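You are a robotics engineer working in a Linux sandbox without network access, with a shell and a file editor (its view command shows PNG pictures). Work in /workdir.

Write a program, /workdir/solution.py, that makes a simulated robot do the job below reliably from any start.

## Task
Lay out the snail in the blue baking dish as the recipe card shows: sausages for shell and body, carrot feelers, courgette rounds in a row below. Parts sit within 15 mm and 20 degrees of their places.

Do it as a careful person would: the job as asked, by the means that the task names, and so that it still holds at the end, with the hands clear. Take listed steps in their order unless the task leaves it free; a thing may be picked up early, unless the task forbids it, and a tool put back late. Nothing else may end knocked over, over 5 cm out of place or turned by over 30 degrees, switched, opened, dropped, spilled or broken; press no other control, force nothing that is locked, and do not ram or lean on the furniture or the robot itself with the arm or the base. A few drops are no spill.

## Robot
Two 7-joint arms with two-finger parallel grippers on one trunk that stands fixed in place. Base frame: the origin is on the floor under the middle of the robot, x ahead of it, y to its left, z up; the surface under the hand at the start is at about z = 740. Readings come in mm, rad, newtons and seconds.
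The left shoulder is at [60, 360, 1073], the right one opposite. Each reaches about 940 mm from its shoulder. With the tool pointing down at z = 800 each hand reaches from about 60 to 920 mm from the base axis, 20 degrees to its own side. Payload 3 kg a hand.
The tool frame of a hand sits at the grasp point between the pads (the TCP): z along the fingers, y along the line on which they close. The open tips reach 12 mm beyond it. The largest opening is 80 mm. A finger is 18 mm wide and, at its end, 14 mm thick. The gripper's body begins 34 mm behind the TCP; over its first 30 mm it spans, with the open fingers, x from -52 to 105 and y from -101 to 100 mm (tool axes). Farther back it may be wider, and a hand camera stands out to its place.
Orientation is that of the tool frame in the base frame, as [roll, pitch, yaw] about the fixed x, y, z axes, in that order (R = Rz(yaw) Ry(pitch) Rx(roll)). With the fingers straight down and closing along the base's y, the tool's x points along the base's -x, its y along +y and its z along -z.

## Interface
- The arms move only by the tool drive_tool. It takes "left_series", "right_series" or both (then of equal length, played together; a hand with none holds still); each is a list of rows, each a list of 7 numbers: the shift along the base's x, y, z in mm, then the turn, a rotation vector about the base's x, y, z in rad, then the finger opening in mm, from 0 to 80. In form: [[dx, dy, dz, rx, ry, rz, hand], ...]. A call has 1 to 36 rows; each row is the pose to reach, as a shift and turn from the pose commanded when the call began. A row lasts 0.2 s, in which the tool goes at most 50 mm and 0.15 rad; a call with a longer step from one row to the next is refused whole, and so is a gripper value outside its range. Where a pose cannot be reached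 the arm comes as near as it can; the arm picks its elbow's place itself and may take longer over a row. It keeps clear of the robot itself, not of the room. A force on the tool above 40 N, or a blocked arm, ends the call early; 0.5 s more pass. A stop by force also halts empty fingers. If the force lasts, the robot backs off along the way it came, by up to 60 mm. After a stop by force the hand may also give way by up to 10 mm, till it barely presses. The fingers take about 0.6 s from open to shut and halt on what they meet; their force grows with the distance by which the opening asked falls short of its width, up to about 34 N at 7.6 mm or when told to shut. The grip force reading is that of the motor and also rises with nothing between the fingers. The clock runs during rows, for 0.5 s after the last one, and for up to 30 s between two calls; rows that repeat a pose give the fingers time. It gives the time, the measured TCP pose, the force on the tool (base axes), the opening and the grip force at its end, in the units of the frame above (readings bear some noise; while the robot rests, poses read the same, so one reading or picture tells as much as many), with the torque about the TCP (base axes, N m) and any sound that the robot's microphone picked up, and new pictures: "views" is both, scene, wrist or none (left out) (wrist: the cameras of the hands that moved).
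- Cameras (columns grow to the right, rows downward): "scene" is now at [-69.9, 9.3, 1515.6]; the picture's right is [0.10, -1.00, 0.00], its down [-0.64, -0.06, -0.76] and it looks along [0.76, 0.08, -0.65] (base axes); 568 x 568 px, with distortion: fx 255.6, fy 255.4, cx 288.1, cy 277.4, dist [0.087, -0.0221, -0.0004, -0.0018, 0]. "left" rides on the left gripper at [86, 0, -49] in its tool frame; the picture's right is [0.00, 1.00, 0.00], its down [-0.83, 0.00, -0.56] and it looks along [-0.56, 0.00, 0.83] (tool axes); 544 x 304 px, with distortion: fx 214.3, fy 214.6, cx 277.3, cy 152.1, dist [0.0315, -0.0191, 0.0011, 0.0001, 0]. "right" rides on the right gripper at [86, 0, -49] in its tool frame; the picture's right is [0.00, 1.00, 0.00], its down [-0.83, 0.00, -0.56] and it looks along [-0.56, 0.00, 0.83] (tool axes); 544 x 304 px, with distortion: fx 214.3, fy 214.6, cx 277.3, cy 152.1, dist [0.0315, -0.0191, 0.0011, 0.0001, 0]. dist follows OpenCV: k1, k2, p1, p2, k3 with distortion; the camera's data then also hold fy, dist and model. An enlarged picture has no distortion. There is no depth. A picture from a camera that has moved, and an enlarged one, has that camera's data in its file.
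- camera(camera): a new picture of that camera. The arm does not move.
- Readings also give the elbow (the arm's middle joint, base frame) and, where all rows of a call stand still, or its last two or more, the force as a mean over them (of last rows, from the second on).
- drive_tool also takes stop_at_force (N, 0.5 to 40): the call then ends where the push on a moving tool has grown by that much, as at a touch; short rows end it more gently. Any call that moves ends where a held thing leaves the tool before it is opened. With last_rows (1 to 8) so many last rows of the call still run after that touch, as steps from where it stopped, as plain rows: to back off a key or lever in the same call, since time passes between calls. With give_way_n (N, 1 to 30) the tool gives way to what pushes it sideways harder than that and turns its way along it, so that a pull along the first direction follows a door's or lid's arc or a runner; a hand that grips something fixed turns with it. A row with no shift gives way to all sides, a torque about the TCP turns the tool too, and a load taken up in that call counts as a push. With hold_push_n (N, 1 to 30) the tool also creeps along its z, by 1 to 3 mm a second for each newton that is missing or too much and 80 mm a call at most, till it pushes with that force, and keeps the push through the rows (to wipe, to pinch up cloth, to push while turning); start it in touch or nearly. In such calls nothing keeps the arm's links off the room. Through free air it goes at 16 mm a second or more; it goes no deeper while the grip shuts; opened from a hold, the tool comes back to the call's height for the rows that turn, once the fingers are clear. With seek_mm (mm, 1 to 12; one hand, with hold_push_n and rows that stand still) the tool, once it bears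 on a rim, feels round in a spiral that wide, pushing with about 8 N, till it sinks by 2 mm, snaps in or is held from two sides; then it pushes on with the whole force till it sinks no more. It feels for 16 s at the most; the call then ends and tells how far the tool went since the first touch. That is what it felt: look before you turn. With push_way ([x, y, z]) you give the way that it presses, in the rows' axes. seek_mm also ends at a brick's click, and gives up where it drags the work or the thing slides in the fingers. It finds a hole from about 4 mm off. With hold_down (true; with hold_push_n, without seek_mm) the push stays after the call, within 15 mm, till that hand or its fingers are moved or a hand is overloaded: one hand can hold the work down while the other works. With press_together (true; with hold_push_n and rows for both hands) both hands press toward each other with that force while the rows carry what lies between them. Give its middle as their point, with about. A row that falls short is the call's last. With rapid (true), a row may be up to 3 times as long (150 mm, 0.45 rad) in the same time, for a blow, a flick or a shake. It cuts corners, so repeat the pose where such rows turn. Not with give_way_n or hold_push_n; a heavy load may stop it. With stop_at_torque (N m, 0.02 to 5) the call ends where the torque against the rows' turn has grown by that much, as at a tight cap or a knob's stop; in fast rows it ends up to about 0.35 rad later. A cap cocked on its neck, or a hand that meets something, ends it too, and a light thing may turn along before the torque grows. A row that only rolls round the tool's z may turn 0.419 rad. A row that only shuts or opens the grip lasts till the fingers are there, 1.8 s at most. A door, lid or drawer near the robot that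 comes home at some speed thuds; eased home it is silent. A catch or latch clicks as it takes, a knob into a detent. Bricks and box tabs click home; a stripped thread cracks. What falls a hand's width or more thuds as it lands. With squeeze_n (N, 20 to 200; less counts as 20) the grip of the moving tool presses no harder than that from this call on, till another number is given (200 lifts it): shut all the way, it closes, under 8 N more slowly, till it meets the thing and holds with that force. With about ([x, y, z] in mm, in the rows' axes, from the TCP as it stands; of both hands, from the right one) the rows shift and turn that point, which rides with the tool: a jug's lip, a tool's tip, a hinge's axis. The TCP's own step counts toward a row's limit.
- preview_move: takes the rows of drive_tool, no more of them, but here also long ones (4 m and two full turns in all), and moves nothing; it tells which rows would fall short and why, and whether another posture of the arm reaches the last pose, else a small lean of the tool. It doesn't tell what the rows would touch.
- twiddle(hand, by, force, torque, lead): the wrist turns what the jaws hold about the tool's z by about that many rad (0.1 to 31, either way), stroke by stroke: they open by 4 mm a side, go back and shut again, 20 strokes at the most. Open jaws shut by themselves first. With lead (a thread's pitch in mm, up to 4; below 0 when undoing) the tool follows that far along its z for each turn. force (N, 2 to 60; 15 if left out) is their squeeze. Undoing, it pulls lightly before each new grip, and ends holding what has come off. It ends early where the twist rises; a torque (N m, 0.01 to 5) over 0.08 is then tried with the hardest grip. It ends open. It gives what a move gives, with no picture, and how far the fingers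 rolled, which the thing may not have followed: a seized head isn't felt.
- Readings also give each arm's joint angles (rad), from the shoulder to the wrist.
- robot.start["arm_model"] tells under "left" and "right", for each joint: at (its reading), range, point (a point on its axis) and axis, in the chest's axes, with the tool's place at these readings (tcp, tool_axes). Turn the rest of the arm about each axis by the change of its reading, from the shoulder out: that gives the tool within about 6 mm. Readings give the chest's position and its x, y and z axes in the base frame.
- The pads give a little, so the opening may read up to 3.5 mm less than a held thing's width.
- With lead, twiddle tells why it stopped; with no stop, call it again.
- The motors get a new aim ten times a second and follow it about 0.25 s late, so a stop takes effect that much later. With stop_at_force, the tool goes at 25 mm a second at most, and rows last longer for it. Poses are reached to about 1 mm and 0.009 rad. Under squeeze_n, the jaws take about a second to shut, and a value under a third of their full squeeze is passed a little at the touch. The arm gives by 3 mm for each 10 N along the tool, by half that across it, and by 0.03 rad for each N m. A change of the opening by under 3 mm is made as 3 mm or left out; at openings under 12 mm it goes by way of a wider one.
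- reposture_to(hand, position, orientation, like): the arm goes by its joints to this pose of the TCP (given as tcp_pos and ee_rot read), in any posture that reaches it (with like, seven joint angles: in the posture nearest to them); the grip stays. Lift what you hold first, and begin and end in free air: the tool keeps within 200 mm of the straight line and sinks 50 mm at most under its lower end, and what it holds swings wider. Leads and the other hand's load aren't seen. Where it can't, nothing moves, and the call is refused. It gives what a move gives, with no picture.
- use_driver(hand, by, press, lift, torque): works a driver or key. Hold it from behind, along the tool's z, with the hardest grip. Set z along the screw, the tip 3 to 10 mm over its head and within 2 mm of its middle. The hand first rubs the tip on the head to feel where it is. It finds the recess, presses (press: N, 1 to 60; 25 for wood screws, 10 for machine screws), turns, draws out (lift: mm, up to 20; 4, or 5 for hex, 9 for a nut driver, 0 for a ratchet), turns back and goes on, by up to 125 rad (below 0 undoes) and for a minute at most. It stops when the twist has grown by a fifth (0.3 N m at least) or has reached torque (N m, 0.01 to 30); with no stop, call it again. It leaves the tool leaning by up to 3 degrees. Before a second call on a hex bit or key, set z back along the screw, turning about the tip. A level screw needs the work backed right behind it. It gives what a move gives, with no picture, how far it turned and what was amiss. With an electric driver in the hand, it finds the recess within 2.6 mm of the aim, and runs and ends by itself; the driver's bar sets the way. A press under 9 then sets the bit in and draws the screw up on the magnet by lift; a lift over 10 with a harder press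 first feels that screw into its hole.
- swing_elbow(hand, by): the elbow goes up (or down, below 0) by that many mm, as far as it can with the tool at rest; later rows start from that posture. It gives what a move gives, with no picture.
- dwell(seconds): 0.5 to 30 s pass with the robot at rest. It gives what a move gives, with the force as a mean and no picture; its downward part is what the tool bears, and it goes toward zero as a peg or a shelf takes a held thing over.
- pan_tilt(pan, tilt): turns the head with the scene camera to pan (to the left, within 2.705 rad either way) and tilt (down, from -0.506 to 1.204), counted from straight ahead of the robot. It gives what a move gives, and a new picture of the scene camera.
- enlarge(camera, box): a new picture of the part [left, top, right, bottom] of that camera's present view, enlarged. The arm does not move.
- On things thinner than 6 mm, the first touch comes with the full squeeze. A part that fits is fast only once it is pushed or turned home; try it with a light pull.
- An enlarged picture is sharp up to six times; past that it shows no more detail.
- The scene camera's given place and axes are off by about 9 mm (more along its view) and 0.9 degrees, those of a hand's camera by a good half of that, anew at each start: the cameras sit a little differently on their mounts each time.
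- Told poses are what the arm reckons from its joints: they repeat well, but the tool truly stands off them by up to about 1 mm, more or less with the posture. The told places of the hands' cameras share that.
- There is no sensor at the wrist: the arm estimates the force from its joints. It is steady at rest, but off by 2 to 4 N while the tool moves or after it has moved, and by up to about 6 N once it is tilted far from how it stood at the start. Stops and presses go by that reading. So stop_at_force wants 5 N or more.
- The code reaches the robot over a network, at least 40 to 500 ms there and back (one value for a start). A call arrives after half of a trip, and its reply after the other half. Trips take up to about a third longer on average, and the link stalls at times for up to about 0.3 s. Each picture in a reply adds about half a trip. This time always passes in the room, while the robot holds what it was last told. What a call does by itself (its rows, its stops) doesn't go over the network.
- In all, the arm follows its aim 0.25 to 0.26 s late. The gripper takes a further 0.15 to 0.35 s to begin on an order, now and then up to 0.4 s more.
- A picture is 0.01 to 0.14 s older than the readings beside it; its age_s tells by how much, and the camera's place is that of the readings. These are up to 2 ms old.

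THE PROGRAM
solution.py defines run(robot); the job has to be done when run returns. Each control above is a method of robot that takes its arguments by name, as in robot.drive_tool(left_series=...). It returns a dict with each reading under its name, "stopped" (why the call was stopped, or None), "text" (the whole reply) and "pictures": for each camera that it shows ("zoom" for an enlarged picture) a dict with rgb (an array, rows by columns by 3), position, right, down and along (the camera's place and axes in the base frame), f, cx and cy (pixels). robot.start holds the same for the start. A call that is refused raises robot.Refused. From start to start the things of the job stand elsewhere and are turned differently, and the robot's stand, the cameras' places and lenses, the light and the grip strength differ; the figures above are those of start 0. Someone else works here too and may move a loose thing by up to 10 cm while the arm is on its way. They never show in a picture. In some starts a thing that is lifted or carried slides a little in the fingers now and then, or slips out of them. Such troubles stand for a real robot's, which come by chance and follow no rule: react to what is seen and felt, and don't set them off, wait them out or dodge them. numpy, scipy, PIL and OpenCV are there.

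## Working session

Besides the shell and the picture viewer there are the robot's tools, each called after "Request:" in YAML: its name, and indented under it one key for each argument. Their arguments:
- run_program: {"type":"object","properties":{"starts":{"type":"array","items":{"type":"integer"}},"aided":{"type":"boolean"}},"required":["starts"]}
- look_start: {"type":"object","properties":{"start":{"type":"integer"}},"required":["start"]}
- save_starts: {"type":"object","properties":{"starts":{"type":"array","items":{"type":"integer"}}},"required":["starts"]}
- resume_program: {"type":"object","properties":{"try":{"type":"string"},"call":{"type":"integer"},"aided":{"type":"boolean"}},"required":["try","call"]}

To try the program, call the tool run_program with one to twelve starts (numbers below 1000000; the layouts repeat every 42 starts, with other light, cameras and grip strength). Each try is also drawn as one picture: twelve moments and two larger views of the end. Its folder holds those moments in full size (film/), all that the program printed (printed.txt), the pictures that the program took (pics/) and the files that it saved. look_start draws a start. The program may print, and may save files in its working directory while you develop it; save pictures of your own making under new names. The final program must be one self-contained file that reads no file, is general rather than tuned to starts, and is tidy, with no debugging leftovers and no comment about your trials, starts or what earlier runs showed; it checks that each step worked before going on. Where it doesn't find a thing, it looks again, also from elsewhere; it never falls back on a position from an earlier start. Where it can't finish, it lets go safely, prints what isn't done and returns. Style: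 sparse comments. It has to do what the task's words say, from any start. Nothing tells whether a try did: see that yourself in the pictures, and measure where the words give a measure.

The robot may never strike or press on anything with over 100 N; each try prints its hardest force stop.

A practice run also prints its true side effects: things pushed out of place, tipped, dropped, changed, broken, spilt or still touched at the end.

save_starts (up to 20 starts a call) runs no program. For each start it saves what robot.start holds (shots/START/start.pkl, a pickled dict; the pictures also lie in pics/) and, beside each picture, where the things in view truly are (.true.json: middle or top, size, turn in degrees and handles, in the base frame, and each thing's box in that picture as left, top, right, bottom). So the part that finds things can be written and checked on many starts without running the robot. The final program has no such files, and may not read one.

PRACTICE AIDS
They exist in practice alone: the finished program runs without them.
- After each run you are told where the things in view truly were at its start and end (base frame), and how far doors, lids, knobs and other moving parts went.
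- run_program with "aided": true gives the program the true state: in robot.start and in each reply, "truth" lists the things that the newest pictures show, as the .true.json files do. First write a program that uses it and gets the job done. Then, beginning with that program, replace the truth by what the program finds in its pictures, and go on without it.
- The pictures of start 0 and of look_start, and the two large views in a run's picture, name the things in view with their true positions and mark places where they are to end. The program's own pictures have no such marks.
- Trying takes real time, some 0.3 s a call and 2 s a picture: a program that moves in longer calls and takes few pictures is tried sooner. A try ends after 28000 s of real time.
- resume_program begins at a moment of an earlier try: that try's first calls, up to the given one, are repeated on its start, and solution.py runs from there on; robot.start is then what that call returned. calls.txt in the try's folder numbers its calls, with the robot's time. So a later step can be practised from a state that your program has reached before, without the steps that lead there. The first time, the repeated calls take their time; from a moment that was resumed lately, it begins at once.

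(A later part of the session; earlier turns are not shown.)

```bash
cd /workdir; python -c "
import cv2,numpy as np
p='runs/006_start0/pics/'
L=[cv2.imread(p+n+'.png') for n in ['005_zoom','006_zoom','007_right','008_right','010_right','011_right','012_right','017_right']]
L=[cv2.resize(x,(544,304)) for x in L]
cv2.imwrite('tmp/b.png',np.vstack([np.hstack(L[i:i+2]) for i in range(0,8,2)]))
"; grep -n "right_tcp_pos\|stopped\|right_ee" runs/006_start0/printed.txt; cat runs/006_start0/calls.txt
```

```text
10:right_tcp_pos: [682.0, 32.6, 978.8]
11:right_ee_rot: [3.135, -0.331, -3.14]
32:right_tcp_pos: [659.9, 50.7, 770.4]
33:right_ee_rot: [3.138, 0.001, 3.142]
44:stopped in row 19 (right hand): the force on the tool changed by as much as was asked; the commanded pose now lies on the row's line, as far along as the tool got
55:right_tcp_pos: [659.9, 50.6, 770.4]
56:right_ee_rot: [3.138, 0.001, 3.142]
76:right_tcp_pos: [519.7, -330.1, 764.5]
77:right_ee_rot: [-3.14, -0.002, -3.141]
88:stopped in row 12 (right hand): the force on the tool changed by as much as was asked; the commanded pose now lies on the row's line, as far along as the tool got
1 1.8 s drive_tool
2 4.7 s drive_tool
3 5.3 s enlarge
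4 6.0 s enlarge
5 6.6 s enlarge
6 9.6 s drive_tool
7 12.0 s drive_tool
8 14.2 s drive_tool
9 16.7 s drive_tool
10 18.9 s drive_tool
11 23.8 s drive_tool
12 26.1 s dwell
13 27.7 s drive_tool
14 31.1 s drive_tool
15 32.8 s drive_tool
16 36.5 s drive_tool
17 38.7 s drive_tool
```

View /workdir/tmp/b.png

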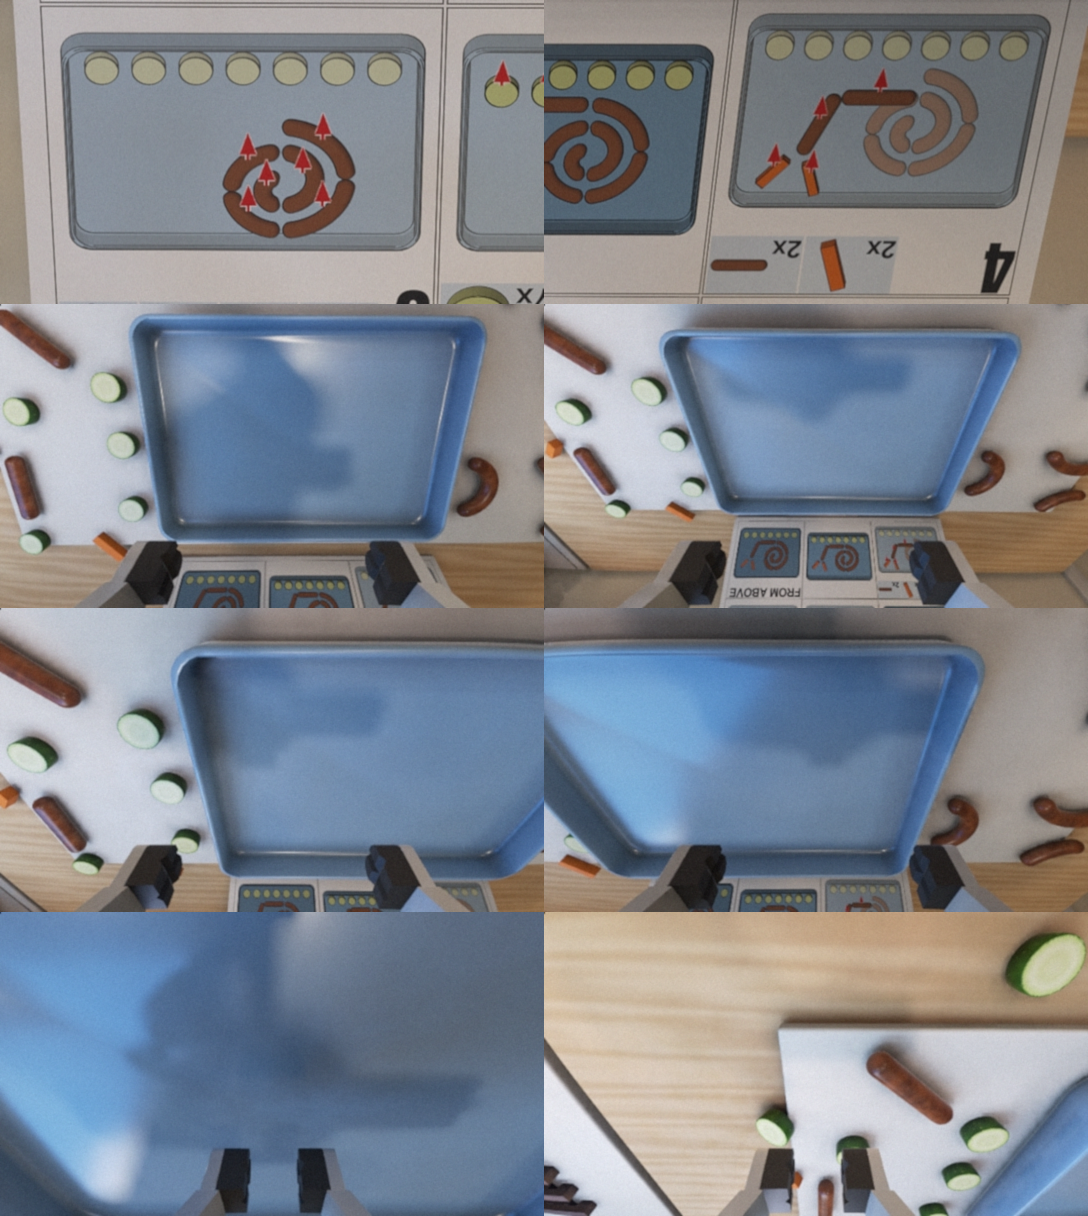

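```bash
cd /workdir; cat > util.py <<'E'
import json, numpy as np, cv2, pickle
def load(path):
    path=path.replace('.png','')
    c=json.load(open(path+'.json'))
    c['rgb']=cv2.imread(path+'.png')[...,::-1].copy()
    return c
def KD(c):
    K=np.array([[c['f'],0,c['cx']],[0,c.get('fy',c['f']),c['cy']],[0,0,1.]])
    return K,np.array(c.get('dist',[0]*5),float)
def Rm(c): return np.array([c['right'],c['down'],c['along']],float)
def proj(c,P):
    K,D=KD(c); q=(np.asarray(P,float).reshape(-1,3)-c['position'])@Rm(c).T
    return cv2.projectPoints(q,np.zeros(3),np.zeros(3),K,D)[0].reshape(-1,2)
def rays(c,uv):
    K,D=KD(c); n=cv2.undistortPoints(np.asarray(uv,float).reshape(-1,1,2),K,D).reshape(-1,2)
    d=np.c_[n,np.ones(len(n))]@Rm(c); return d/np.linalg.norm(d,axis=1,keepdims=True)
def onz(c,uv,z):
    d=rays(c,uv); p=np.array(c['position']); return p+d*((z-p[2])/d[:,2:])
def truth(s):
    seen={}
    for c in ['scene','left','right']:
        for t in json.load(open(f'/workdir/shots/{s}/pics/000_{c}.true.json'))['things']:
            seen[(t['name'],tuple(t['centre']))]=t
    return list(seen.values())
E
python -c "
from util import *
for s in range(20):
    out=[]
    for t in truth(s):
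        c=t['centre']; dl=np.hypot(c[0]-60,c[1]-360); dr=np.hypot(c[0]-60,c[1]+360)
        d=min(dl,dr)
        if d>775: out.append(f\"{t['name'][:8]} {d:.0f} az{np.degrees(np.arctan2(c[1]-(360 if dl<dr else -360),c[0]-60)):.0f} yaw{t['yaw']:.0f} t{t['tilt']} z{c[2]:.0f}\")
    print(s,'; '.join(out))
"
cat > dishfit.py <<'E'
from util import *
from scipy.optimize import least_squares
from scipy.spatial.transform import Rotation as Rot
p='runs/006_start0/pics/'
cs=[load(p+n) for n in ['007_right','008_right','010_right','011_right','017_right','002_right','000_right']]
pts=[]
for c in cs:
    im=cv2.GaussianBlur(c['rgb'].astype(np.float32),(0,0),0.8)
    b=(im[...,2]-im[...,0])/(im[...,2]+im[...,0]+10)
    m=(b>0.1).astype(np.uint8)
    m=cv2.morphologyEx(m,cv2.MORPH_OPEN,np.ones((3,3)))
    k=max(cv2.findContours(m,cv2.RETR_EXTERNAL,cv2.CHAIN_APPROX_NONE)[0],key=cv2.contourArea)[:,0].astype(float)
    k=k[(k[:,0]>2)&(k[:,0]<541)&(k[:,1]>2)&(k[:,1]<232)]
    pts.append(k)
def sd(P,x):
    cx,cy,a,W,H,r=x[:6]; d=P[:,:2]-[cx,cy]
    u=d@[np.cos(a),np.sin(a)]; v=d@[-np.sin(a),np.cos(a)]
    q=np.c_[abs(u)-H/2+r,abs(v)-W/2+r]
    return np.linalg.norm(np.maximum(q,0),axis=1)+np.minimum(q.max(1),0)-r
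def res(x):
    return np.concatenate([sd(onz(c,k,x[6]),x) for c,k in zip(cs,pts)])
r=least_squares(res,[690,55,0,380,270,20,792],loss='cauchy',f_scale=1)
print(r.x.round(3),np.median(abs(r.fun)))
for c,k in zip(cs,pts): print(np.percentile(sd(onz(c,k,r.x[6]),r.x),[10,50,90]).round(1))
E
python dishfit.py
```

```text
0 carrot s 790 az10 yaw41 t0 z758
1 horsesho 837 az12 yaw-136 t0 z761; carrot s 858 az11 yaw31 t21 z755; courgett 824 az6 yaw147 t0 z759
2 courgett 811 az11 yaw147 t22 z753; courgett 791 az5 yaw-91 t33 z755
3 carrot s 814 az13 yaw-116 t24 z753; courgett 801 az8 yaw-99 t26 z754
4 carrot s 861 az9 yaw77 t90 z746; carrot s 860 az16 yaw-109 t0 z758; courgett 809 az20 yaw-20 t0 z759; courgett 785 az14 yaw-148 t0 z759
5 long cur 776 az3 yaw106 t0 z761; carrot s 800 az6 yaw151 t17 z754; courgett 782 az12 yaw-111 t0 z759
6 
7 long cur 859 az9 yaw-88 t0 z749; straight 810 az8 yaw1 t0 z761; carrot s 841 az20 yaw-90 t0 z758; carrot s 879 az18 yaw164 t23 z756; courgett 779 az21 yaw-90 t0 z759
8 long cur 808 az11 yaw107 t20 z757; carrot s 780 az16 yaw-35 t0 z758; carrot s 830 az21 yaw-113 t0 z758
9 carrot s 805 az-1 yaw-115 t90 z746; courgett 801 az9 yaw-176 t26 z754; courgett 790 az3 yaw-95 t31 z755
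10 short cu 833 az6 yaw-67 t0 z761; carrot s 779 az-0 yaw-93 t0 z758; carrot s 841 az1 yaw-168 t20 z755; courgett 811 az9 yaw128 t0 z759
11 short cu 816 az10 yaw47 t0 z761; long cur 828 az4 yaw-2 t32 z760; carrot s 812 az1 yaw-56 t0 z758; courgett 850 az9 yaw-13 t29 z755
12 long cur 802 az-6 yaw89 t0 z749; straight 786 az2 yaw179 t16 z760; courgett 795 az6 yaw-50 t27 z754; courgett 776 az-5 yaw-68 t0 z759
13 long cur 778 az13 yaw-86 t0 z761; straight 826 az14 yaw-83 t44 z749
14 short cu 778 az8 yaw-34 t0 z761; courgett 811 az11 yaw-109 t22 z753; courgett 777 az5 yaw-160 t0 z759
15 long cur 808 az7 yaw-78 t44 z754
16 long cur 778 az9 yaw89 t0 z761; carrot s 816 az13 yaw-153 t19 z754; courgett 790 az4 yaw100 t33 z755
17 long cur 823 az-1 yaw76 t0 z761; carrot s 844 az3 yaw62 t24 z753; courgett 812 az9 yaw-143 t0 z759
18 short cu 846 az9 yaw18 t40 z758; carrot s 859 az16 yaw-179 t0 z758; courgett 816 az13 yaw2 t0 z759; courgett 841 az5 yaw8 t35 z756
19 straight 791 az1 yaw-141 t16 z758; courgett 810 az12 yaw-63 t26 z754
[ 6.72440e+02  6.76730e+01 -5.00000e-03  3.96244e+02  2.80351e+02
  2.72770e+01  7.89176e+02] 0.6620420169415979
[-0.7  0.2  1. ]
[-0.6  0.1  2.9]
[-1.7 -0.6  0.2]
[-0.2  0.4  1.1]
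[39.7 41.2 43.5]
[-1.7 -0.7  0. ]
[-2.2  0.7  4.1]
```

```bash
cd /workdir; cat > plan.py <<'E'
from util import *
from scipy.optimize import least_squares
from scipy import ndimage as ndi
c=load('runs/006_start0/pics/003_zoom')
im=c['rgb'][::-1,::-1].astype(np.float32)
S=4
im=cv2.resize(im,None,fx=S,fy=S,interpolation=cv2.INTER_CUBIC)
g=cv2.GaussianBlur(im,(0,0),1.5)
lum=g.mean(2)
m=(g[...,0]<125).astype(np.uint8); m=ndi.binary_fill_holes(cv2.morphologyEx(m,cv2.MORPH_OPEN,np.ones((15,15)))).astype(np.uint8)
n,l=cv2.connectedComponents(m); m=(l==l[600,1200]).astype(np.uint8)
k=max(cv2.findContours(m,cv2.RETR_EXTERNAL,cv2.CHAIN_APPROX_NONE)[0],key=cv2.contourArea)[:,0].astype(float)
x0,y0=k.min(0);x1,y1=k.max(0); print(x0,y0,x1,y1)
def line(sel):
    vx,vy,px,py=cv2.fitLine(k[sel].astype(np.float32),cv2.DIST_HUBER,0,.01,.01).ravel(); return np.cross([px,py,1],[px+vx,py+vy,1])
mx=(k[:,0]>x0+200)&(k[:,0]<x1-200); my=(k[:,1]>y0+150)&(k[:,1]<y1-150)
T=line(mx&(k[:,1]<500));B=line(mx&(k[:,1]>500));L=line(my&(k[:,0]<1000));R=line(my&(k[:,0]>1000))
C=np.array([np.cross(a,b) for a,b in [(T,L),(T,R),(B,R),(B,L)]]);C=C[:,:2]/C[:,2:]
print(C)
W,H=396,280; s=3
Hm=cv2.getPerspectiveTransform(C.astype(np.float32),np.float32([[0,0],[W,0],[W,H],[0,H]])*s+30)
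out=cv2.warpPerspective(im,Hm,(W*s+60,H*s+60))
cv2.imwrite('tmp/plan.png',out[...,::-1])
g=cv2.GaussianBlur(out,(0,0),1.5)
f=(g[...,0]-g[...,2])
m=(f>8).astype(np.uint8); m[:70]=0;m[-70:]=0;m[:,:70]=0;m[:,-70:]=0
m=cv2.morphologyEx(m,cv2.MORPH_OPEN,np.ones((7,7)))
for k in cv2.findContours(m,cv2.RETR_EXTERNAL,cv2.CHAIN_APPROX_NONE)[0]:
    P=(k[:,0]-30)/s-[W/2,H/2]; P[:,1]*=-1
    (cx,cy),(a,b),ang=cv2.minAreaRect(P.astype(np.float32))
    if a<b: a,b,ang=b,a,ang+90
    s_=f'rect ({cx:.1f},{cy:.1f}) {a:.1f}x{b:.1f} ang {ang:.1f}'
    if cx<25 and cy>-70:
        def res(x):
            ox,oy,Rr,a0,h,r=x; d=P-[ox,oy]; t=(np.arctan2(d[:,1],d[:,0])-a0+np.pi)%(2*np.pi)-np.pi
            t=np.clip(t,-h,h)+a0
            return np.linalg.norm(d-Rr*np.c_[np.cos(t),np.sin(t)],axis=1)-r
        best=min((least_squares(res,[cx-Rr*np.cos(a0),cy-Rr*np.sin(a0),Rr+5,a0,.8,9]) for a0 in np.arange(0,6.2,.8) for Rr in (20,50)),key=lambda r:r.cost)
        x=best.x; s_+=f' arc c({x[0]:.1f},{x[1]:.1f}) R{x[2]:.1f} dir{np.degrees(x[3]):.1f} half{np.degrees(x[4]):.1f} r{x[5]:.1f} rms{np.sqrt(2*best.cost/len(P)):.2f} mid({x[0]+x[2]*np.cos(x[3]):.1f},{x[1]+x[2]*np.sin(x[3]):.1f})'
    print(s_)
E
python plan.py
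```

```text
455.0 109.0 1894.0 1102.0
[[ 481.30606409  108.283109  ]
 [1849.1600729   113.53236564]
 [1898.87100832 1103.09445352]
 [ 452.38361314 1099.20984382]]
rect (153.8,-97.3) 35.0x34.7 ang 180.0
rect (102.5,-97.3) 35.0x34.7 ang 180.0
rect (51.2,-97.3) 35.0x34.7 ang 180.0
rect (0.0,-97.3) 35.3x34.7 ang 180.0
rect (-51.3,-97.3) 35.3x34.7 ang 180.0
rect (-102.7,-97.3) 35.3x34.7 ang 180.0
rect (-154.0,-97.2) 35.3x35.0 ang 180.0
rect (12.8,-53.7) 97.0x19.3 ang 0.0 arc c(21.8,-14154.3) R14100.4 dir90.0 half0.2 r9.5 rms0.11 mid(12.8,-53.8)
rect (-87.4,-28.1) 104.2x32.8 ang 135.3 arc c(-40.9,19.2) R73.0 dir225.4 half35.3 r9.7 rms0.16 mid(-92.2,-32.8)
rect (87.7,-12.2) 96.1x19.7 ang 67.8
rect (-4.5,-0.5) 79.7x27.9 ang 44.5 arc c(-40.6,36.1) R55.5 dir314.7 half32.5 r9.6 rms0.18 mid(-1.6,-3.4)
rect (-24.5,35.5) 54.3x27.7 ang 90.0 arc c(-42.1,35.4) R21.6 dir0.0 half53.7 r9.6 rms0.32 mid(-20.5,35.4)
rect (-65.8,18.3) 90.7x45.0 ang 90.0 arc c(-41.1,18.1) R37.5 dir179.9 half72.2 r9.7 rms0.24 mid(-78.6,18.2)
rect (140.8,62.8) 52.2x14.5 ang 49.6
rect (88.2,73.1) 52.1x14.6 ang 108.1
rect (-4.5,71.2) 79.7x28.3 ang 135.5 arc c(-41.3,34.3) R56.2 dir45.2 half32.0 r9.7 rms0.16 mid(-1.7,74.2)
rect (-87.2,64.4) 104.4x32.7 ang 44.8 arc c(-40.0,16.6) R73.9 dir134.7 half34.9 r9.7 rms0.13 mid(-92.0,69.1)[ WARN:0@0.546] global loadsave.cpp:1063 imwrite_ Unsupported depth image for selected encoder is fallbacked to CV_8U.
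```

View /workdir/tmp/plan.png

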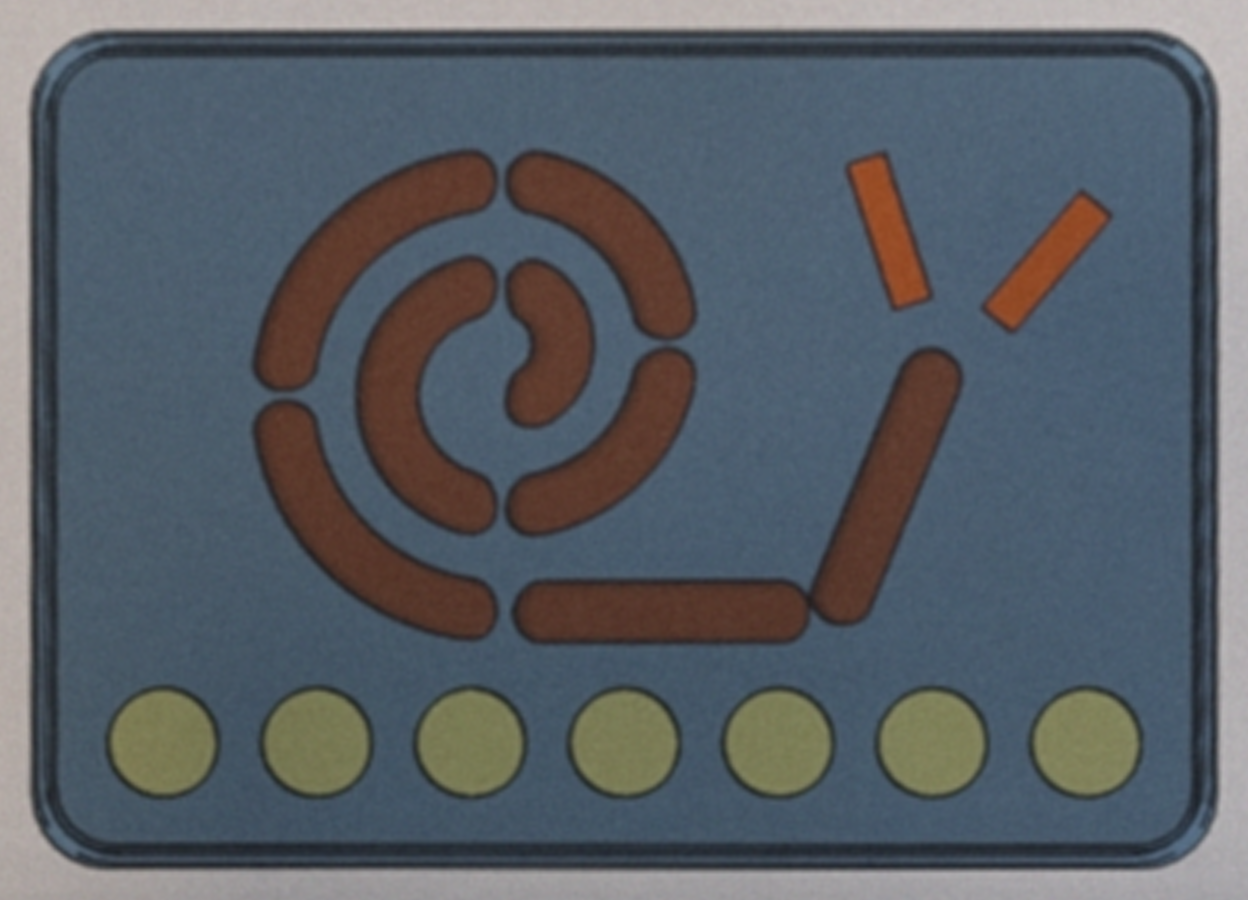

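```bash
cd /workdir; cat > collect1.py <<'E'
import numpy as np, cv2, pickle
from scipy.spatial.transform import Rotation as Rot
D=Rot.from_euler('xyz',[np.pi,0,np.pi])
Ry=lambda a: Rot.from_euler('y',a,degrees=True)
Rz=lambda a: Rot.from_euler('z',a,degrees=True)
class B:
    def __init__(s,robot): s.r=robot; s.st=robot.start; s.log=[]
    def go(s,tag,op=80,views='wrist',**tg):
        ds={}
        for h,(p,R) in tg.items():
            ds[h]=(np.array(p)-s.st[h+'_tcp_pos'],(R*Rot.from_euler('xyz',s.st[h+'_ee_rot']).inv()).as_rotvec())
        n=int(max(max(np.linalg.norm(d)/45,np.linalg.norm(rv)/.14) for d,rv in ds.values()))+1
        kw={h+'_series':[list(d*min(i,n)/n)+list(rv*min(i,n)/n)+[op] for i in range(1,n+2)] for h,(d,rv) in ds.items()}
        s.st=s.r.drive_tool(views=views,**kw)
        for h,(p,R) in tg.items():
            e=np.linalg.norm(np.array(p)-s.st[h+'_tcp_pos'])
            if e>3: print(tag,h,'off',round(e),s.st[h+'_joint angles'])
        s.log.append((tag,{k:v for k,v in s.st.items()}))
        return s.st
def onz(c,uv,z):
    K=np.array([[c['f'],0,c['cx']],[0,c.get('fy',c['f']),c['cy']],[0,0,1.]])
    n=cv2.undistortPoints(np.asarray(uv,float).reshape(-1,1,2),K,np.array(c.get('dist',[0]*5),float)).reshape(-1,2)
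    d=np.c_[n,np.ones(len(n))]@np.array([c['right'],c['down'],c['along']]); p=np.array(c['position']); return p+d*((z-p[2])/d[:,2:])
def run(robot):
    b=B(robot)
    st=b.go('park',views='both',left=([520,520,1020],Ry(10)*D),right=([520,-480,1020],Ry(10)*D))
    c=st['pictures']['scene']; im=cv2.GaussianBlur(c['rgb'].astype(np.float32),(0,0),1)
    m=((im[...,2]-im[...,0])/(im[...,2]+im[...,0]+10)>0.13)
    v,u=np.nonzero(m); P=onz(c,np.c_[u,v],775); ok=(P[:,0]>400)&(P[:,0]<1000)&(abs(P[:,1]-50)<420)
    m=np.zeros(m.shape,np.uint8); m[v[ok],u[ok]]=1; m=cv2.morphologyEx(m,cv2.MORPH_OPEN,np.ones((5,5)))
    k=max(cv2.findContours(m,cv2.RETR_EXTERNAL,cv2.CHAIN_APPROX_NONE)[0],key=cv2.contourArea)[:,0]
    (x,y),sz,a=cv2.minAreaRect(onz(c,k,780)[:,:2].astype(np.float32)); print('dish',round(x),round(y),np.round(sz),round(a,1))
    for h,sg in (('right',-1),('left',1)):
        b.go('cal',**{h:([x-70,y+sg*60,1000],D)})
        b.go('cal',**{h:([x-60,y+sg*20,930],Rz(sg*45)*D)})
        b.go('cal',**{h:([x-30,y+sg*130,1000],Rz(-sg*90)*D)})
        b.go('park',views='none',**{h:([520,sg*500,1020],D)})
    b.go('near',left=([x-180,y+330,980],Ry(15)*D),right=([x-180,y-330,980],Ry(15)*D))
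    b.go('far',left=([x-10,y+340,960],Ry(5)*D),right=([x-10,y-340,960],Ry(5)*D))
    b.go('side',left=([x-60,y+440,960],Rz(-70)*D),right=([x-60,y-440,960],Rz(70)*D))
    pickle.dump(b.log,open('log.pkl','wb'))
E
cp collect1.py solution.py
```

```text
(no output)
```

Request:
run_program:
  starts: [0,1,6,7,13,17]
  aided: true

```text
start 0: the program ran to its end; ended at 41 s after 12 calls; force stops 0; side effects: none; picture: runs/007_start0/film.png
truly, at the start (base frame, mm): tight curled sausage middle [489.0, 475.0, 753.0], turned 84.0 degrees; horseshoe sausage middle [740.0, 325.0, 761.0], turned 0.0 degrees; short curved sausage middle [467.0, 315.0, 753.0], turned 172.0 degrees; short curved sausage middle [795.0, 480.0, 761.0], turned 120.0 degrees; long curved sausage middle [720.0, 453.0, 761.0], turned -104.0 degrees; long curved sausage middle [554.0, 397.0, 761.0], turned 28.0 degrees; straight sausage middle [549.0, -256.0, 761.0], turned -130.0 degrees; straight sausage middle [740.0, -322.0, 761.0], turned 0.0 degrees; carrot stick middle [698.0, -373.0, 754.0], turned 127.0 degrees; carrot stick middle [837.0, -218.0, 758.0], turned 41.0 degrees; courgette round middle [773.0, -173.0, 759.0], turned -42.0 degrees; courgette round middle [634.0, -295.0, 759.0], turned 100.0 degrees; courgette round middle [678.0, -170.0, 759.0], turned 95.0 degrees; courgette round middle [828.0, -332.0, 759.0], turned 49.0 degrees; courgette round middle [605.0, -175.0, 759.0], turned 110.0 degrees; courgette round middle [603.0, -372.0, 754.0], turned -147.0 degrees
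truly, at the end (base frame, mm): tight curled sausage middle [489.0, 475.0, 753.0], turned 84.0 degrees; horseshoe sausage middle [740.0, 325.0, 761.0], turned 0.0 degrees; short curved sausage middle [467.0, 315.0, 753.0], turned 172.0 degrees; short curved sausage middle [795.0, 480.0, 761.0], turned 120.0 degrees; long curved sausage middle [720.0, 453.0, 761.0], turned -104.0 degrees; long curved sausage middle [554.0, 397.0, 761.0], turned 28.0 degrees; straight sausage middle [549.0, -256.0, 761.0], turned -130.0 degrees; straight sausage middle [740.0, -322.0, 761.0], turned 0.0 degrees; carrot stick middle [698.0, -373.0, 754.0], turned 127.0 degrees; carrot stick middle [837.0, -218.0, 758.0], turned 41.0 degrees; courgette round middle [773.0, -173.0, 759.0], turned -42.0 degrees; courgette round middle [634.0, -295.0, 759.0], turned 100.0 degrees; courgette round middle [678.0, -170.0, 759.0], turned 95.0 degrees; courgette round middle [828.0, -332.0, 759.0], turned 49.0 degrees; courgette round middle [605.0, -175.0, 759.0], turned 110.0 degrees; courgette round middle [603.0, -372.0, 754.0], turned -147.0 degrees
dish 688 86 [282. 389.] 0.7

start 1: the program ran to its end; ended at 37 s after 12 calls; force stops 0; side effects: none; picture: runs/007_start1/film.png
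truly, at the start (base frame, mm): tight curled sausage middle [532.0, 265.0, 752.0], turned 86.0 degrees; horseshoe sausage middle [877.0, 540.0, 761.0], turned -136.0 degrees; short curved sausage middle [545.0, 379.0, 760.0], turned 24.0 degrees; short curved sausage middle [715.0, 433.0, 761.0], turned 86.0 degrees; long curved sausage middle [736.0, 556.0, 759.0], turned 101.0 degrees; long curved sausage middle [591.0, 503.0, 761.0], turned 69.0 degrees; straight sausage middle [514.0, -194.0, 749.0], turned -72.0 degrees; straight sausage middle [790.0, -272.0, 761.0], turned 0.0 degrees; carrot stick middle [901.0, -190.0, 755.0], turned 31.0 degrees; carrot stick middle [703.0, -322.0, 746.0], turned -170.0 degrees; courgette round middle [784.0, -107.0, 759.0], turned -13.0 degrees; courgette round middle [879.0, -268.0, 759.0], turned 147.0 degrees; courgette round middle [720.0, -125.0, 759.0], turned 10.0 degrees; courgette round middle [772.0, -205.0, 759.0], turned 0.0 degrees; courgette round middle [516.0, -89.0, 747.0], turned -38.0 degrees; courgette round middle [657.0, -216.0, 759.0], turned 160.0 degrees
truly, at the end (base frame, mm): tight curled sausage middle [532.0, 265.0, 752.0], turned 86.0 degrees; horseshoe sausage middle [877.0, 540.0, 761.0], turned -136.0 degrees; short curved sausage middle [545.0, 379.0, 760.0], turned 24.0 degrees; short curved sausage middle [715.0, 433.0, 761.0], turned 86.0 degrees; long curved sausage middle [736.0, 556.0, 759.0], turned 101.0 degrees; long curved sausage middle [591.0, 503.0, 761.0], turned 69.0 degrees; straight sausage middle [514.0, -194.0, 749.0], turned -72.0 degrees; straight sausage middle [790.0, -272.0, 761.0], turned 0.0 degrees; carrot stick middle [901.0, -190.0, 755.0], turned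 31.0 degrees; carrot stick middle [703.0, -322.0, 746.0], turned -170.0 degrees; courgette round middle [784.0, -107.0, 759.0], turned -13.0 degrees; courgette round middle [879.0, -268.0, 759.0], turned 147.0 degrees; courgette round middle [720.0, -125.0, 759.0], turned 10.0 degrees; courgette round middle [772.0, -205.0, 759.0], turned 0.0 degrees; courgette round middle [516.0, -89.0, 747.0], turned -38.0 degrees; courgette round middle [657.0, -216.0, 759.0], turned 160.0 degrees
dish 706 137 [296. 389.] 0.0

start 6: the program ran to its end; ended at 36 s after 12 calls; force stops 0; side effects: none; picture: runs/007_start6/film.png
truly, at the start (base frame, mm): tight curled sausage middle [481.0, 199.0, 754.0], turned 171.0 degrees; horseshoe sausage middle [799.0, 225.0, 761.0], turned 9.0 degrees; short curved sausage middle [465.0, 138.0, 749.0], turned -114.0 degrees; short curved sausage middle [710.0, 362.0, 761.0], turned 26.0 degrees; long curved sausage middle [750.0, 302.0, 761.0], turned 0.0 degrees; long curved sausage middle [533.0, 300.0, 761.0], turned 154.0 degrees; straight sausage middle [556.0, -443.0, 761.0], turned 50.0 degrees; straight sausage middle [798.0, -426.0, 761.0], turned 147.0 degrees; carrot stick middle [800.0, -272.0, 758.0], turned -90.0 degrees; carrot stick middle [833.0, -353.0, 758.0], turned 58.0 degrees; courgette round middle [637.0, -370.0, 759.0], turned -44.0 degrees; courgette round middle [735.0, -347.0, 759.0], turned -40.0 degrees; courgette round middle [659.0, -264.0, 759.0], turned 44.0 degrees; courgette round middle [654.0, -468.0, 755.0], turned -1.0 degrees; courgette round middle [488.0, -184.0, 754.0], turned 159.0 degrees; courgette round middle [472.0, -245.0, 747.0], turned 66.0 degrees
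truly, at the end (base frame, mm): tight curled sausage middle [481.0, 199.0, 754.0], turned 171.0 degrees; horseshoe sausage middle [799.0, 225.0, 761.0], turned 9.0 degrees; short curved sausage middle [465.0, 138.0, 749.0], turned -114.0 degrees; short curved sausage middle [710.0, 362.0, 761.0], turned 26.0 degrees; long curved sausage middle [750.0, 302.0, 761.0], turned 0.0 degrees; long curved sausage middle [533.0, 300.0, 761.0], turned 154.0 degrees; straight sausage middle [556.0, -443.0, 761.0], turned 50.0 degrees; straight sausage middle [798.0, -426.0, 761.0], turned 147.0 degrees; carrot stick middle [800.0, -272.0, 758.0], turned -90.0 degrees; carrot stick middle [833.0, -353.0, 758.0], turned 58.0 degrees; courgette round middle [637.0, -370.0, 759.0], turned -44.0 degrees; courgette round middle [735.0, -347.0, 759.0], turned -40.0 degrees; courgette round middle [659.0, -264.0, 759.0], turned 44.0 degrees; courgette round middle [654.0, -468.0, 755.0], turned -1.0 degrees; courgette round middle [488.0, -184.0, 754.0], turned 159.0 degrees; courgette round middle [472.0, -245.0, 747.0], turned 66.0 degrees
dish 685 -29 [388. 290.] 88.8

start 7: the program ran to its end; ended at 37 s after 12 calls; force stops 0; side effects: none; picture: runs/007_start7/film.png
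truly, at the start (base frame, mm): tight curled sausage middle [530.0, 510.0, 752.0], turned 69.0 degrees; horseshoe sausage middle [775.0, 444.0, 761.0], turned -160.0 degrees; short curved sausage middle [651.0, 516.0, 761.0], turned 136.0 degrees; short curved sausage middle [730.0, 561.0, 761.0], turned -102.0 degrees; long curved sausage middle [908.0, 494.0, 749.0], turned -88.0 degrees; long curved sausage middle [515.0, 404.0, 749.0], turned -111.0 degrees; straight sausage middle [577.0, -204.0, 761.0], turned -109.0 degrees; straight sausage middle [863.0, -251.0, 761.0], turned 1.0 degrees; carrot stick middle [850.0, -72.0, 758.0], turned -90.0 degrees; carrot stick middle [897.0, -92.0, 756.0], turned 164.0 degrees; courgette round middle [785.0, -75.0, 759.0], turned -90.0 degrees; courgette round middle [791.0, -173.0, 759.0], turned 62.0 degrees; courgette round middle [705.0, -141.0, 759.0], turned 81.0 degrees; courgette round middle [781.0, -268.0, 755.0], turned -105.0 degrees; courgette round middle [543.0, 108.0, 756.0], turned -88.0 degrees; courgette round middle [514.0, -24.0, 747.0], turned 2.0 degrees
truly, at the end (base frame, mm): tight curled sausage middle [530.0, 510.0, 752.0], turned 69.0 degrees; horseshoe sausage middle [775.0, 444.0, 761.0], turned -160.0 degrees; short curved sausage middle [651.0, 516.0, 761.0], turned 136.0 degrees; short curved sausage middle [730.0, 561.0, 761.0], turned -102.0 degrees; long curved sausage middle [908.0, 494.0, 749.0], turned -88.0 degrees; long curved sausage middle [515.0, 404.0, 749.0], turned -111.0 degrees; straight sausage middle [577.0, -204.0, 761.0], turned -109.0 degrees; straight sausage middle [863.0, -251.0, 761.0], turned 1.0 degrees; carrot stick middle [850.0, -72.0, 758.0],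 turned -90.0 degrees; carrot stick middle [897.0, -92.0, 756.0], turned 164.0 degrees; courgette round middle [785.0, -75.0, 759.0], turned -90.0 degrees; courgette round middle [791.0, -173.0, 759.0], turned 62.0 degrees; courgette round middle [705.0, -141.0, 759.0], turned 81.0 degrees; courgette round middle [781.0, -268.0, 755.0], turned -105.0 degrees; courgette round middle [543.0, 108.0, 756.0], turned -88.0 degrees; courgette round middle [514.0, -24.0, 747.0], turned 2.0 degrees
dish 698 169 [394. 285.] 89.3

start 13: the program ran to its end; ended at 42 s after 12 calls; force stops 0; side effects: none; picture: runs/007_start13/film.png
truly, at the start (base frame, mm): tight curled sausage middle [501.0, 437.0, 761.0], turned 19.0 degrees; horseshoe sausage middle [800.0, 426.0, 761.0], turned -97.0 degrees; short curved sausage middle [486.0, 330.0, 749.0], turned 90.0 degrees; short curved sausage middle [723.0, 566.0, 761.0], turned -9.0 degrees; long curved sausage middle [817.0, 539.0, 761.0], turned -86.0 degrees; long curved sausage middle [482.0, 528.0, 749.0], turned -80.0 degrees; straight sausage middle [540.0, -204.0, 761.0], turned 179.0 degrees; straight sausage middle [863.0, -166.0, 749.0], turned -83.0 degrees; carrot stick middle [689.0, -217.0, 758.0], turned -121.0 degrees; carrot stick middle [747.0, -176.0, 758.0], turned 90.0 degrees; courgette round middle [783.0, -96.0, 759.0], turned -107.0 degrees; courgette round middle [680.0, -146.0, 759.0], turned -102.0 degrees; courgette round middle [760.0, -267.0, 756.0], turned 158.0 degrees; courgette round middle [664.0, -75.0, 759.0], turned -9.0 degrees; courgette round middle [494.0, -45.0, 756.0], turned -96.0 degrees; courgette round middle [605.0, -147.0, 759.0], turned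 160.0 degrees
truly, at the end (base frame, mm): tight curled sausage middle [501.0, 437.0, 761.0], turned 19.0 degrees; horseshoe sausage middle [800.0, 426.0, 761.0], turned -97.0 degrees; short curved sausage middle [486.0, 330.0, 749.0], turned 90.0 degrees; short curved sausage middle [723.0, 566.0, 761.0], turned -9.0 degrees; long curved sausage middle [817.0, 539.0, 761.0], turned -86.0 degrees; long curved sausage middle [482.0, 528.0, 749.0], turned -80.0 degrees; straight sausage middle [540.0, -204.0, 761.0], turned 179.0 degrees; straight sausage middle [863.0, -166.0, 749.0], turned -83.0 degrees; carrot stick middle [689.0, -217.0, 758.0], turned -121.0 degrees; carrot stick middle [747.0, -176.0, 758.0], turned 90.0 degrees; courgette round middle [783.0, -96.0, 759.0], turned -107.0 degrees; courgette round middle [680.0, -146.0, 759.0], turned -102.0 degrees; courgette round middle [760.0, -267.0, 756.0], turned 158.0 degrees; courgette round middle [664.0, -75.0, 759.0], turned -9.0 degrees; courgette round middle [494.0, -45.0, 756.0], turned -96.0 degrees; courgette round middle [605.0, -147.0, 759.0], turned 160.0 degrees
dish 673 170 [302. 391.] 0.9

start 17: the program ran to its end; ended at 35 s after 12 calls; force stops 0; side effects: none; picture: runs/007_start17/film.png
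truly, at the start (base frame, mm): tight curled sausage middle [542.0, 272.0, 758.0], turned -157.0 degrees; horseshoe sausage middle [795.0, 274.0, 761.0], turned 133.0 degrees; short curved sausage middle [513.0, 174.0, 749.0], turned -39.0 degrees; short curved sausage middle [746.0, 466.0, 752.0], turned 5.0 degrees; long curved sausage middle [883.0, 347.0, 761.0], turned 76.0 degrees; long curved sausage middle [636.0, 363.0, 761.0], turned -88.0 degrees; straight sausage middle [583.0, -341.0, 761.0], turned 26.0 degrees; straight sausage middle [715.0, -389.0, 761.0], turned -160.0 degrees; carrot stick middle [831.0, -430.0, 746.0], turned 11.0 degrees; carrot stick middle [903.0, -312.0, 753.0], turned 62.0 degrees; courgette round middle [781.0, -239.0, 759.0], turned 75.0 degrees; courgette round middle [794.0, -317.0, 759.0], turned -103.0 degrees; courgette round middle [720.0, -225.0, 759.0], turned 10.0 degrees; courgette round middle [861.0, -227.0, 759.0], turned -143.0 degrees; courgette round middle [526.0, -250.0, 747.0], turned 31.0 degrees; courgette round middle [590.0, -234.0, 759.0], turned -148.0 degrees
truly, at the end (base frame, mm): tight curled sausage middle [542.0, 272.0, 758.0], turned -157.0 degrees; horseshoe sausage middle [795.0, 274.0, 761.0], turned 133.0 degrees; short curved sausage middle [513.0, 174.0, 749.0], turned -39.0 degrees; short curved sausage middle [746.0, 466.0, 752.0], turned 5.0 degrees; long curved sausage middle [883.0, 347.0, 761.0], turned 76.0 degrees; long curved sausage middle [636.0, 363.0, 761.0], turned -88.0 degrees; straight sausage middle [583.0, -341.0, 761.0], turned 26.0 degrees; straight sausage middle [715.0, -389.0, 761.0], turned -160.0 degrees; carrot stick middle [831.0, -430.0, 746.0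], turned 11.0 degrees; carrot stick middle [903.0, -312.0, 753.0], turned 62.0 degrees; courgette round middle [781.0, -239.0, 759.0], turned 75.0 degrees; courgette round middle [794.0, -317.0, 759.0], turned -103.0 degrees; courgette round middle [720.0, -225.0, 759.0], turned 10.0 degrees; courgette round middle [861.0, -227.0, 759.0], turned -143.0 degrees; courgette round middle [526.0, -250.0, 747.0], turned 31.0 degrees; courgette round middle [590.0, -234.0, 759.0], turned -148.0 degrees
dish 729 38 [387. 261.] 90.0
```

```bash
cd /workdir; ls runs/007_start7; cat > m2.py <<'E'
import pickle,sys,numpy as np,cv2
L=[]
for tag,st in pickle.load(open(sys.argv[1],'rb')):
    if tag=='park' and 'scene' not in st['pictures']: continue
    for k,c in st['pictures'].items():
        if k!='scene': L.append(c['rgb'])
L=L[:15]
while len(L)%3: L.append(L[0]*0)
cv2.imwrite('tmp/b.png',np.vstack([np.hstack(L[i:i+3]) for i in range(0,len(L),3)])[...,::-1])
E
python m2.py runs/007_start7/log.pkl
```

```text
calls.txt
film
film.png
log.pkl
pics
printed.txt
solution.py
```

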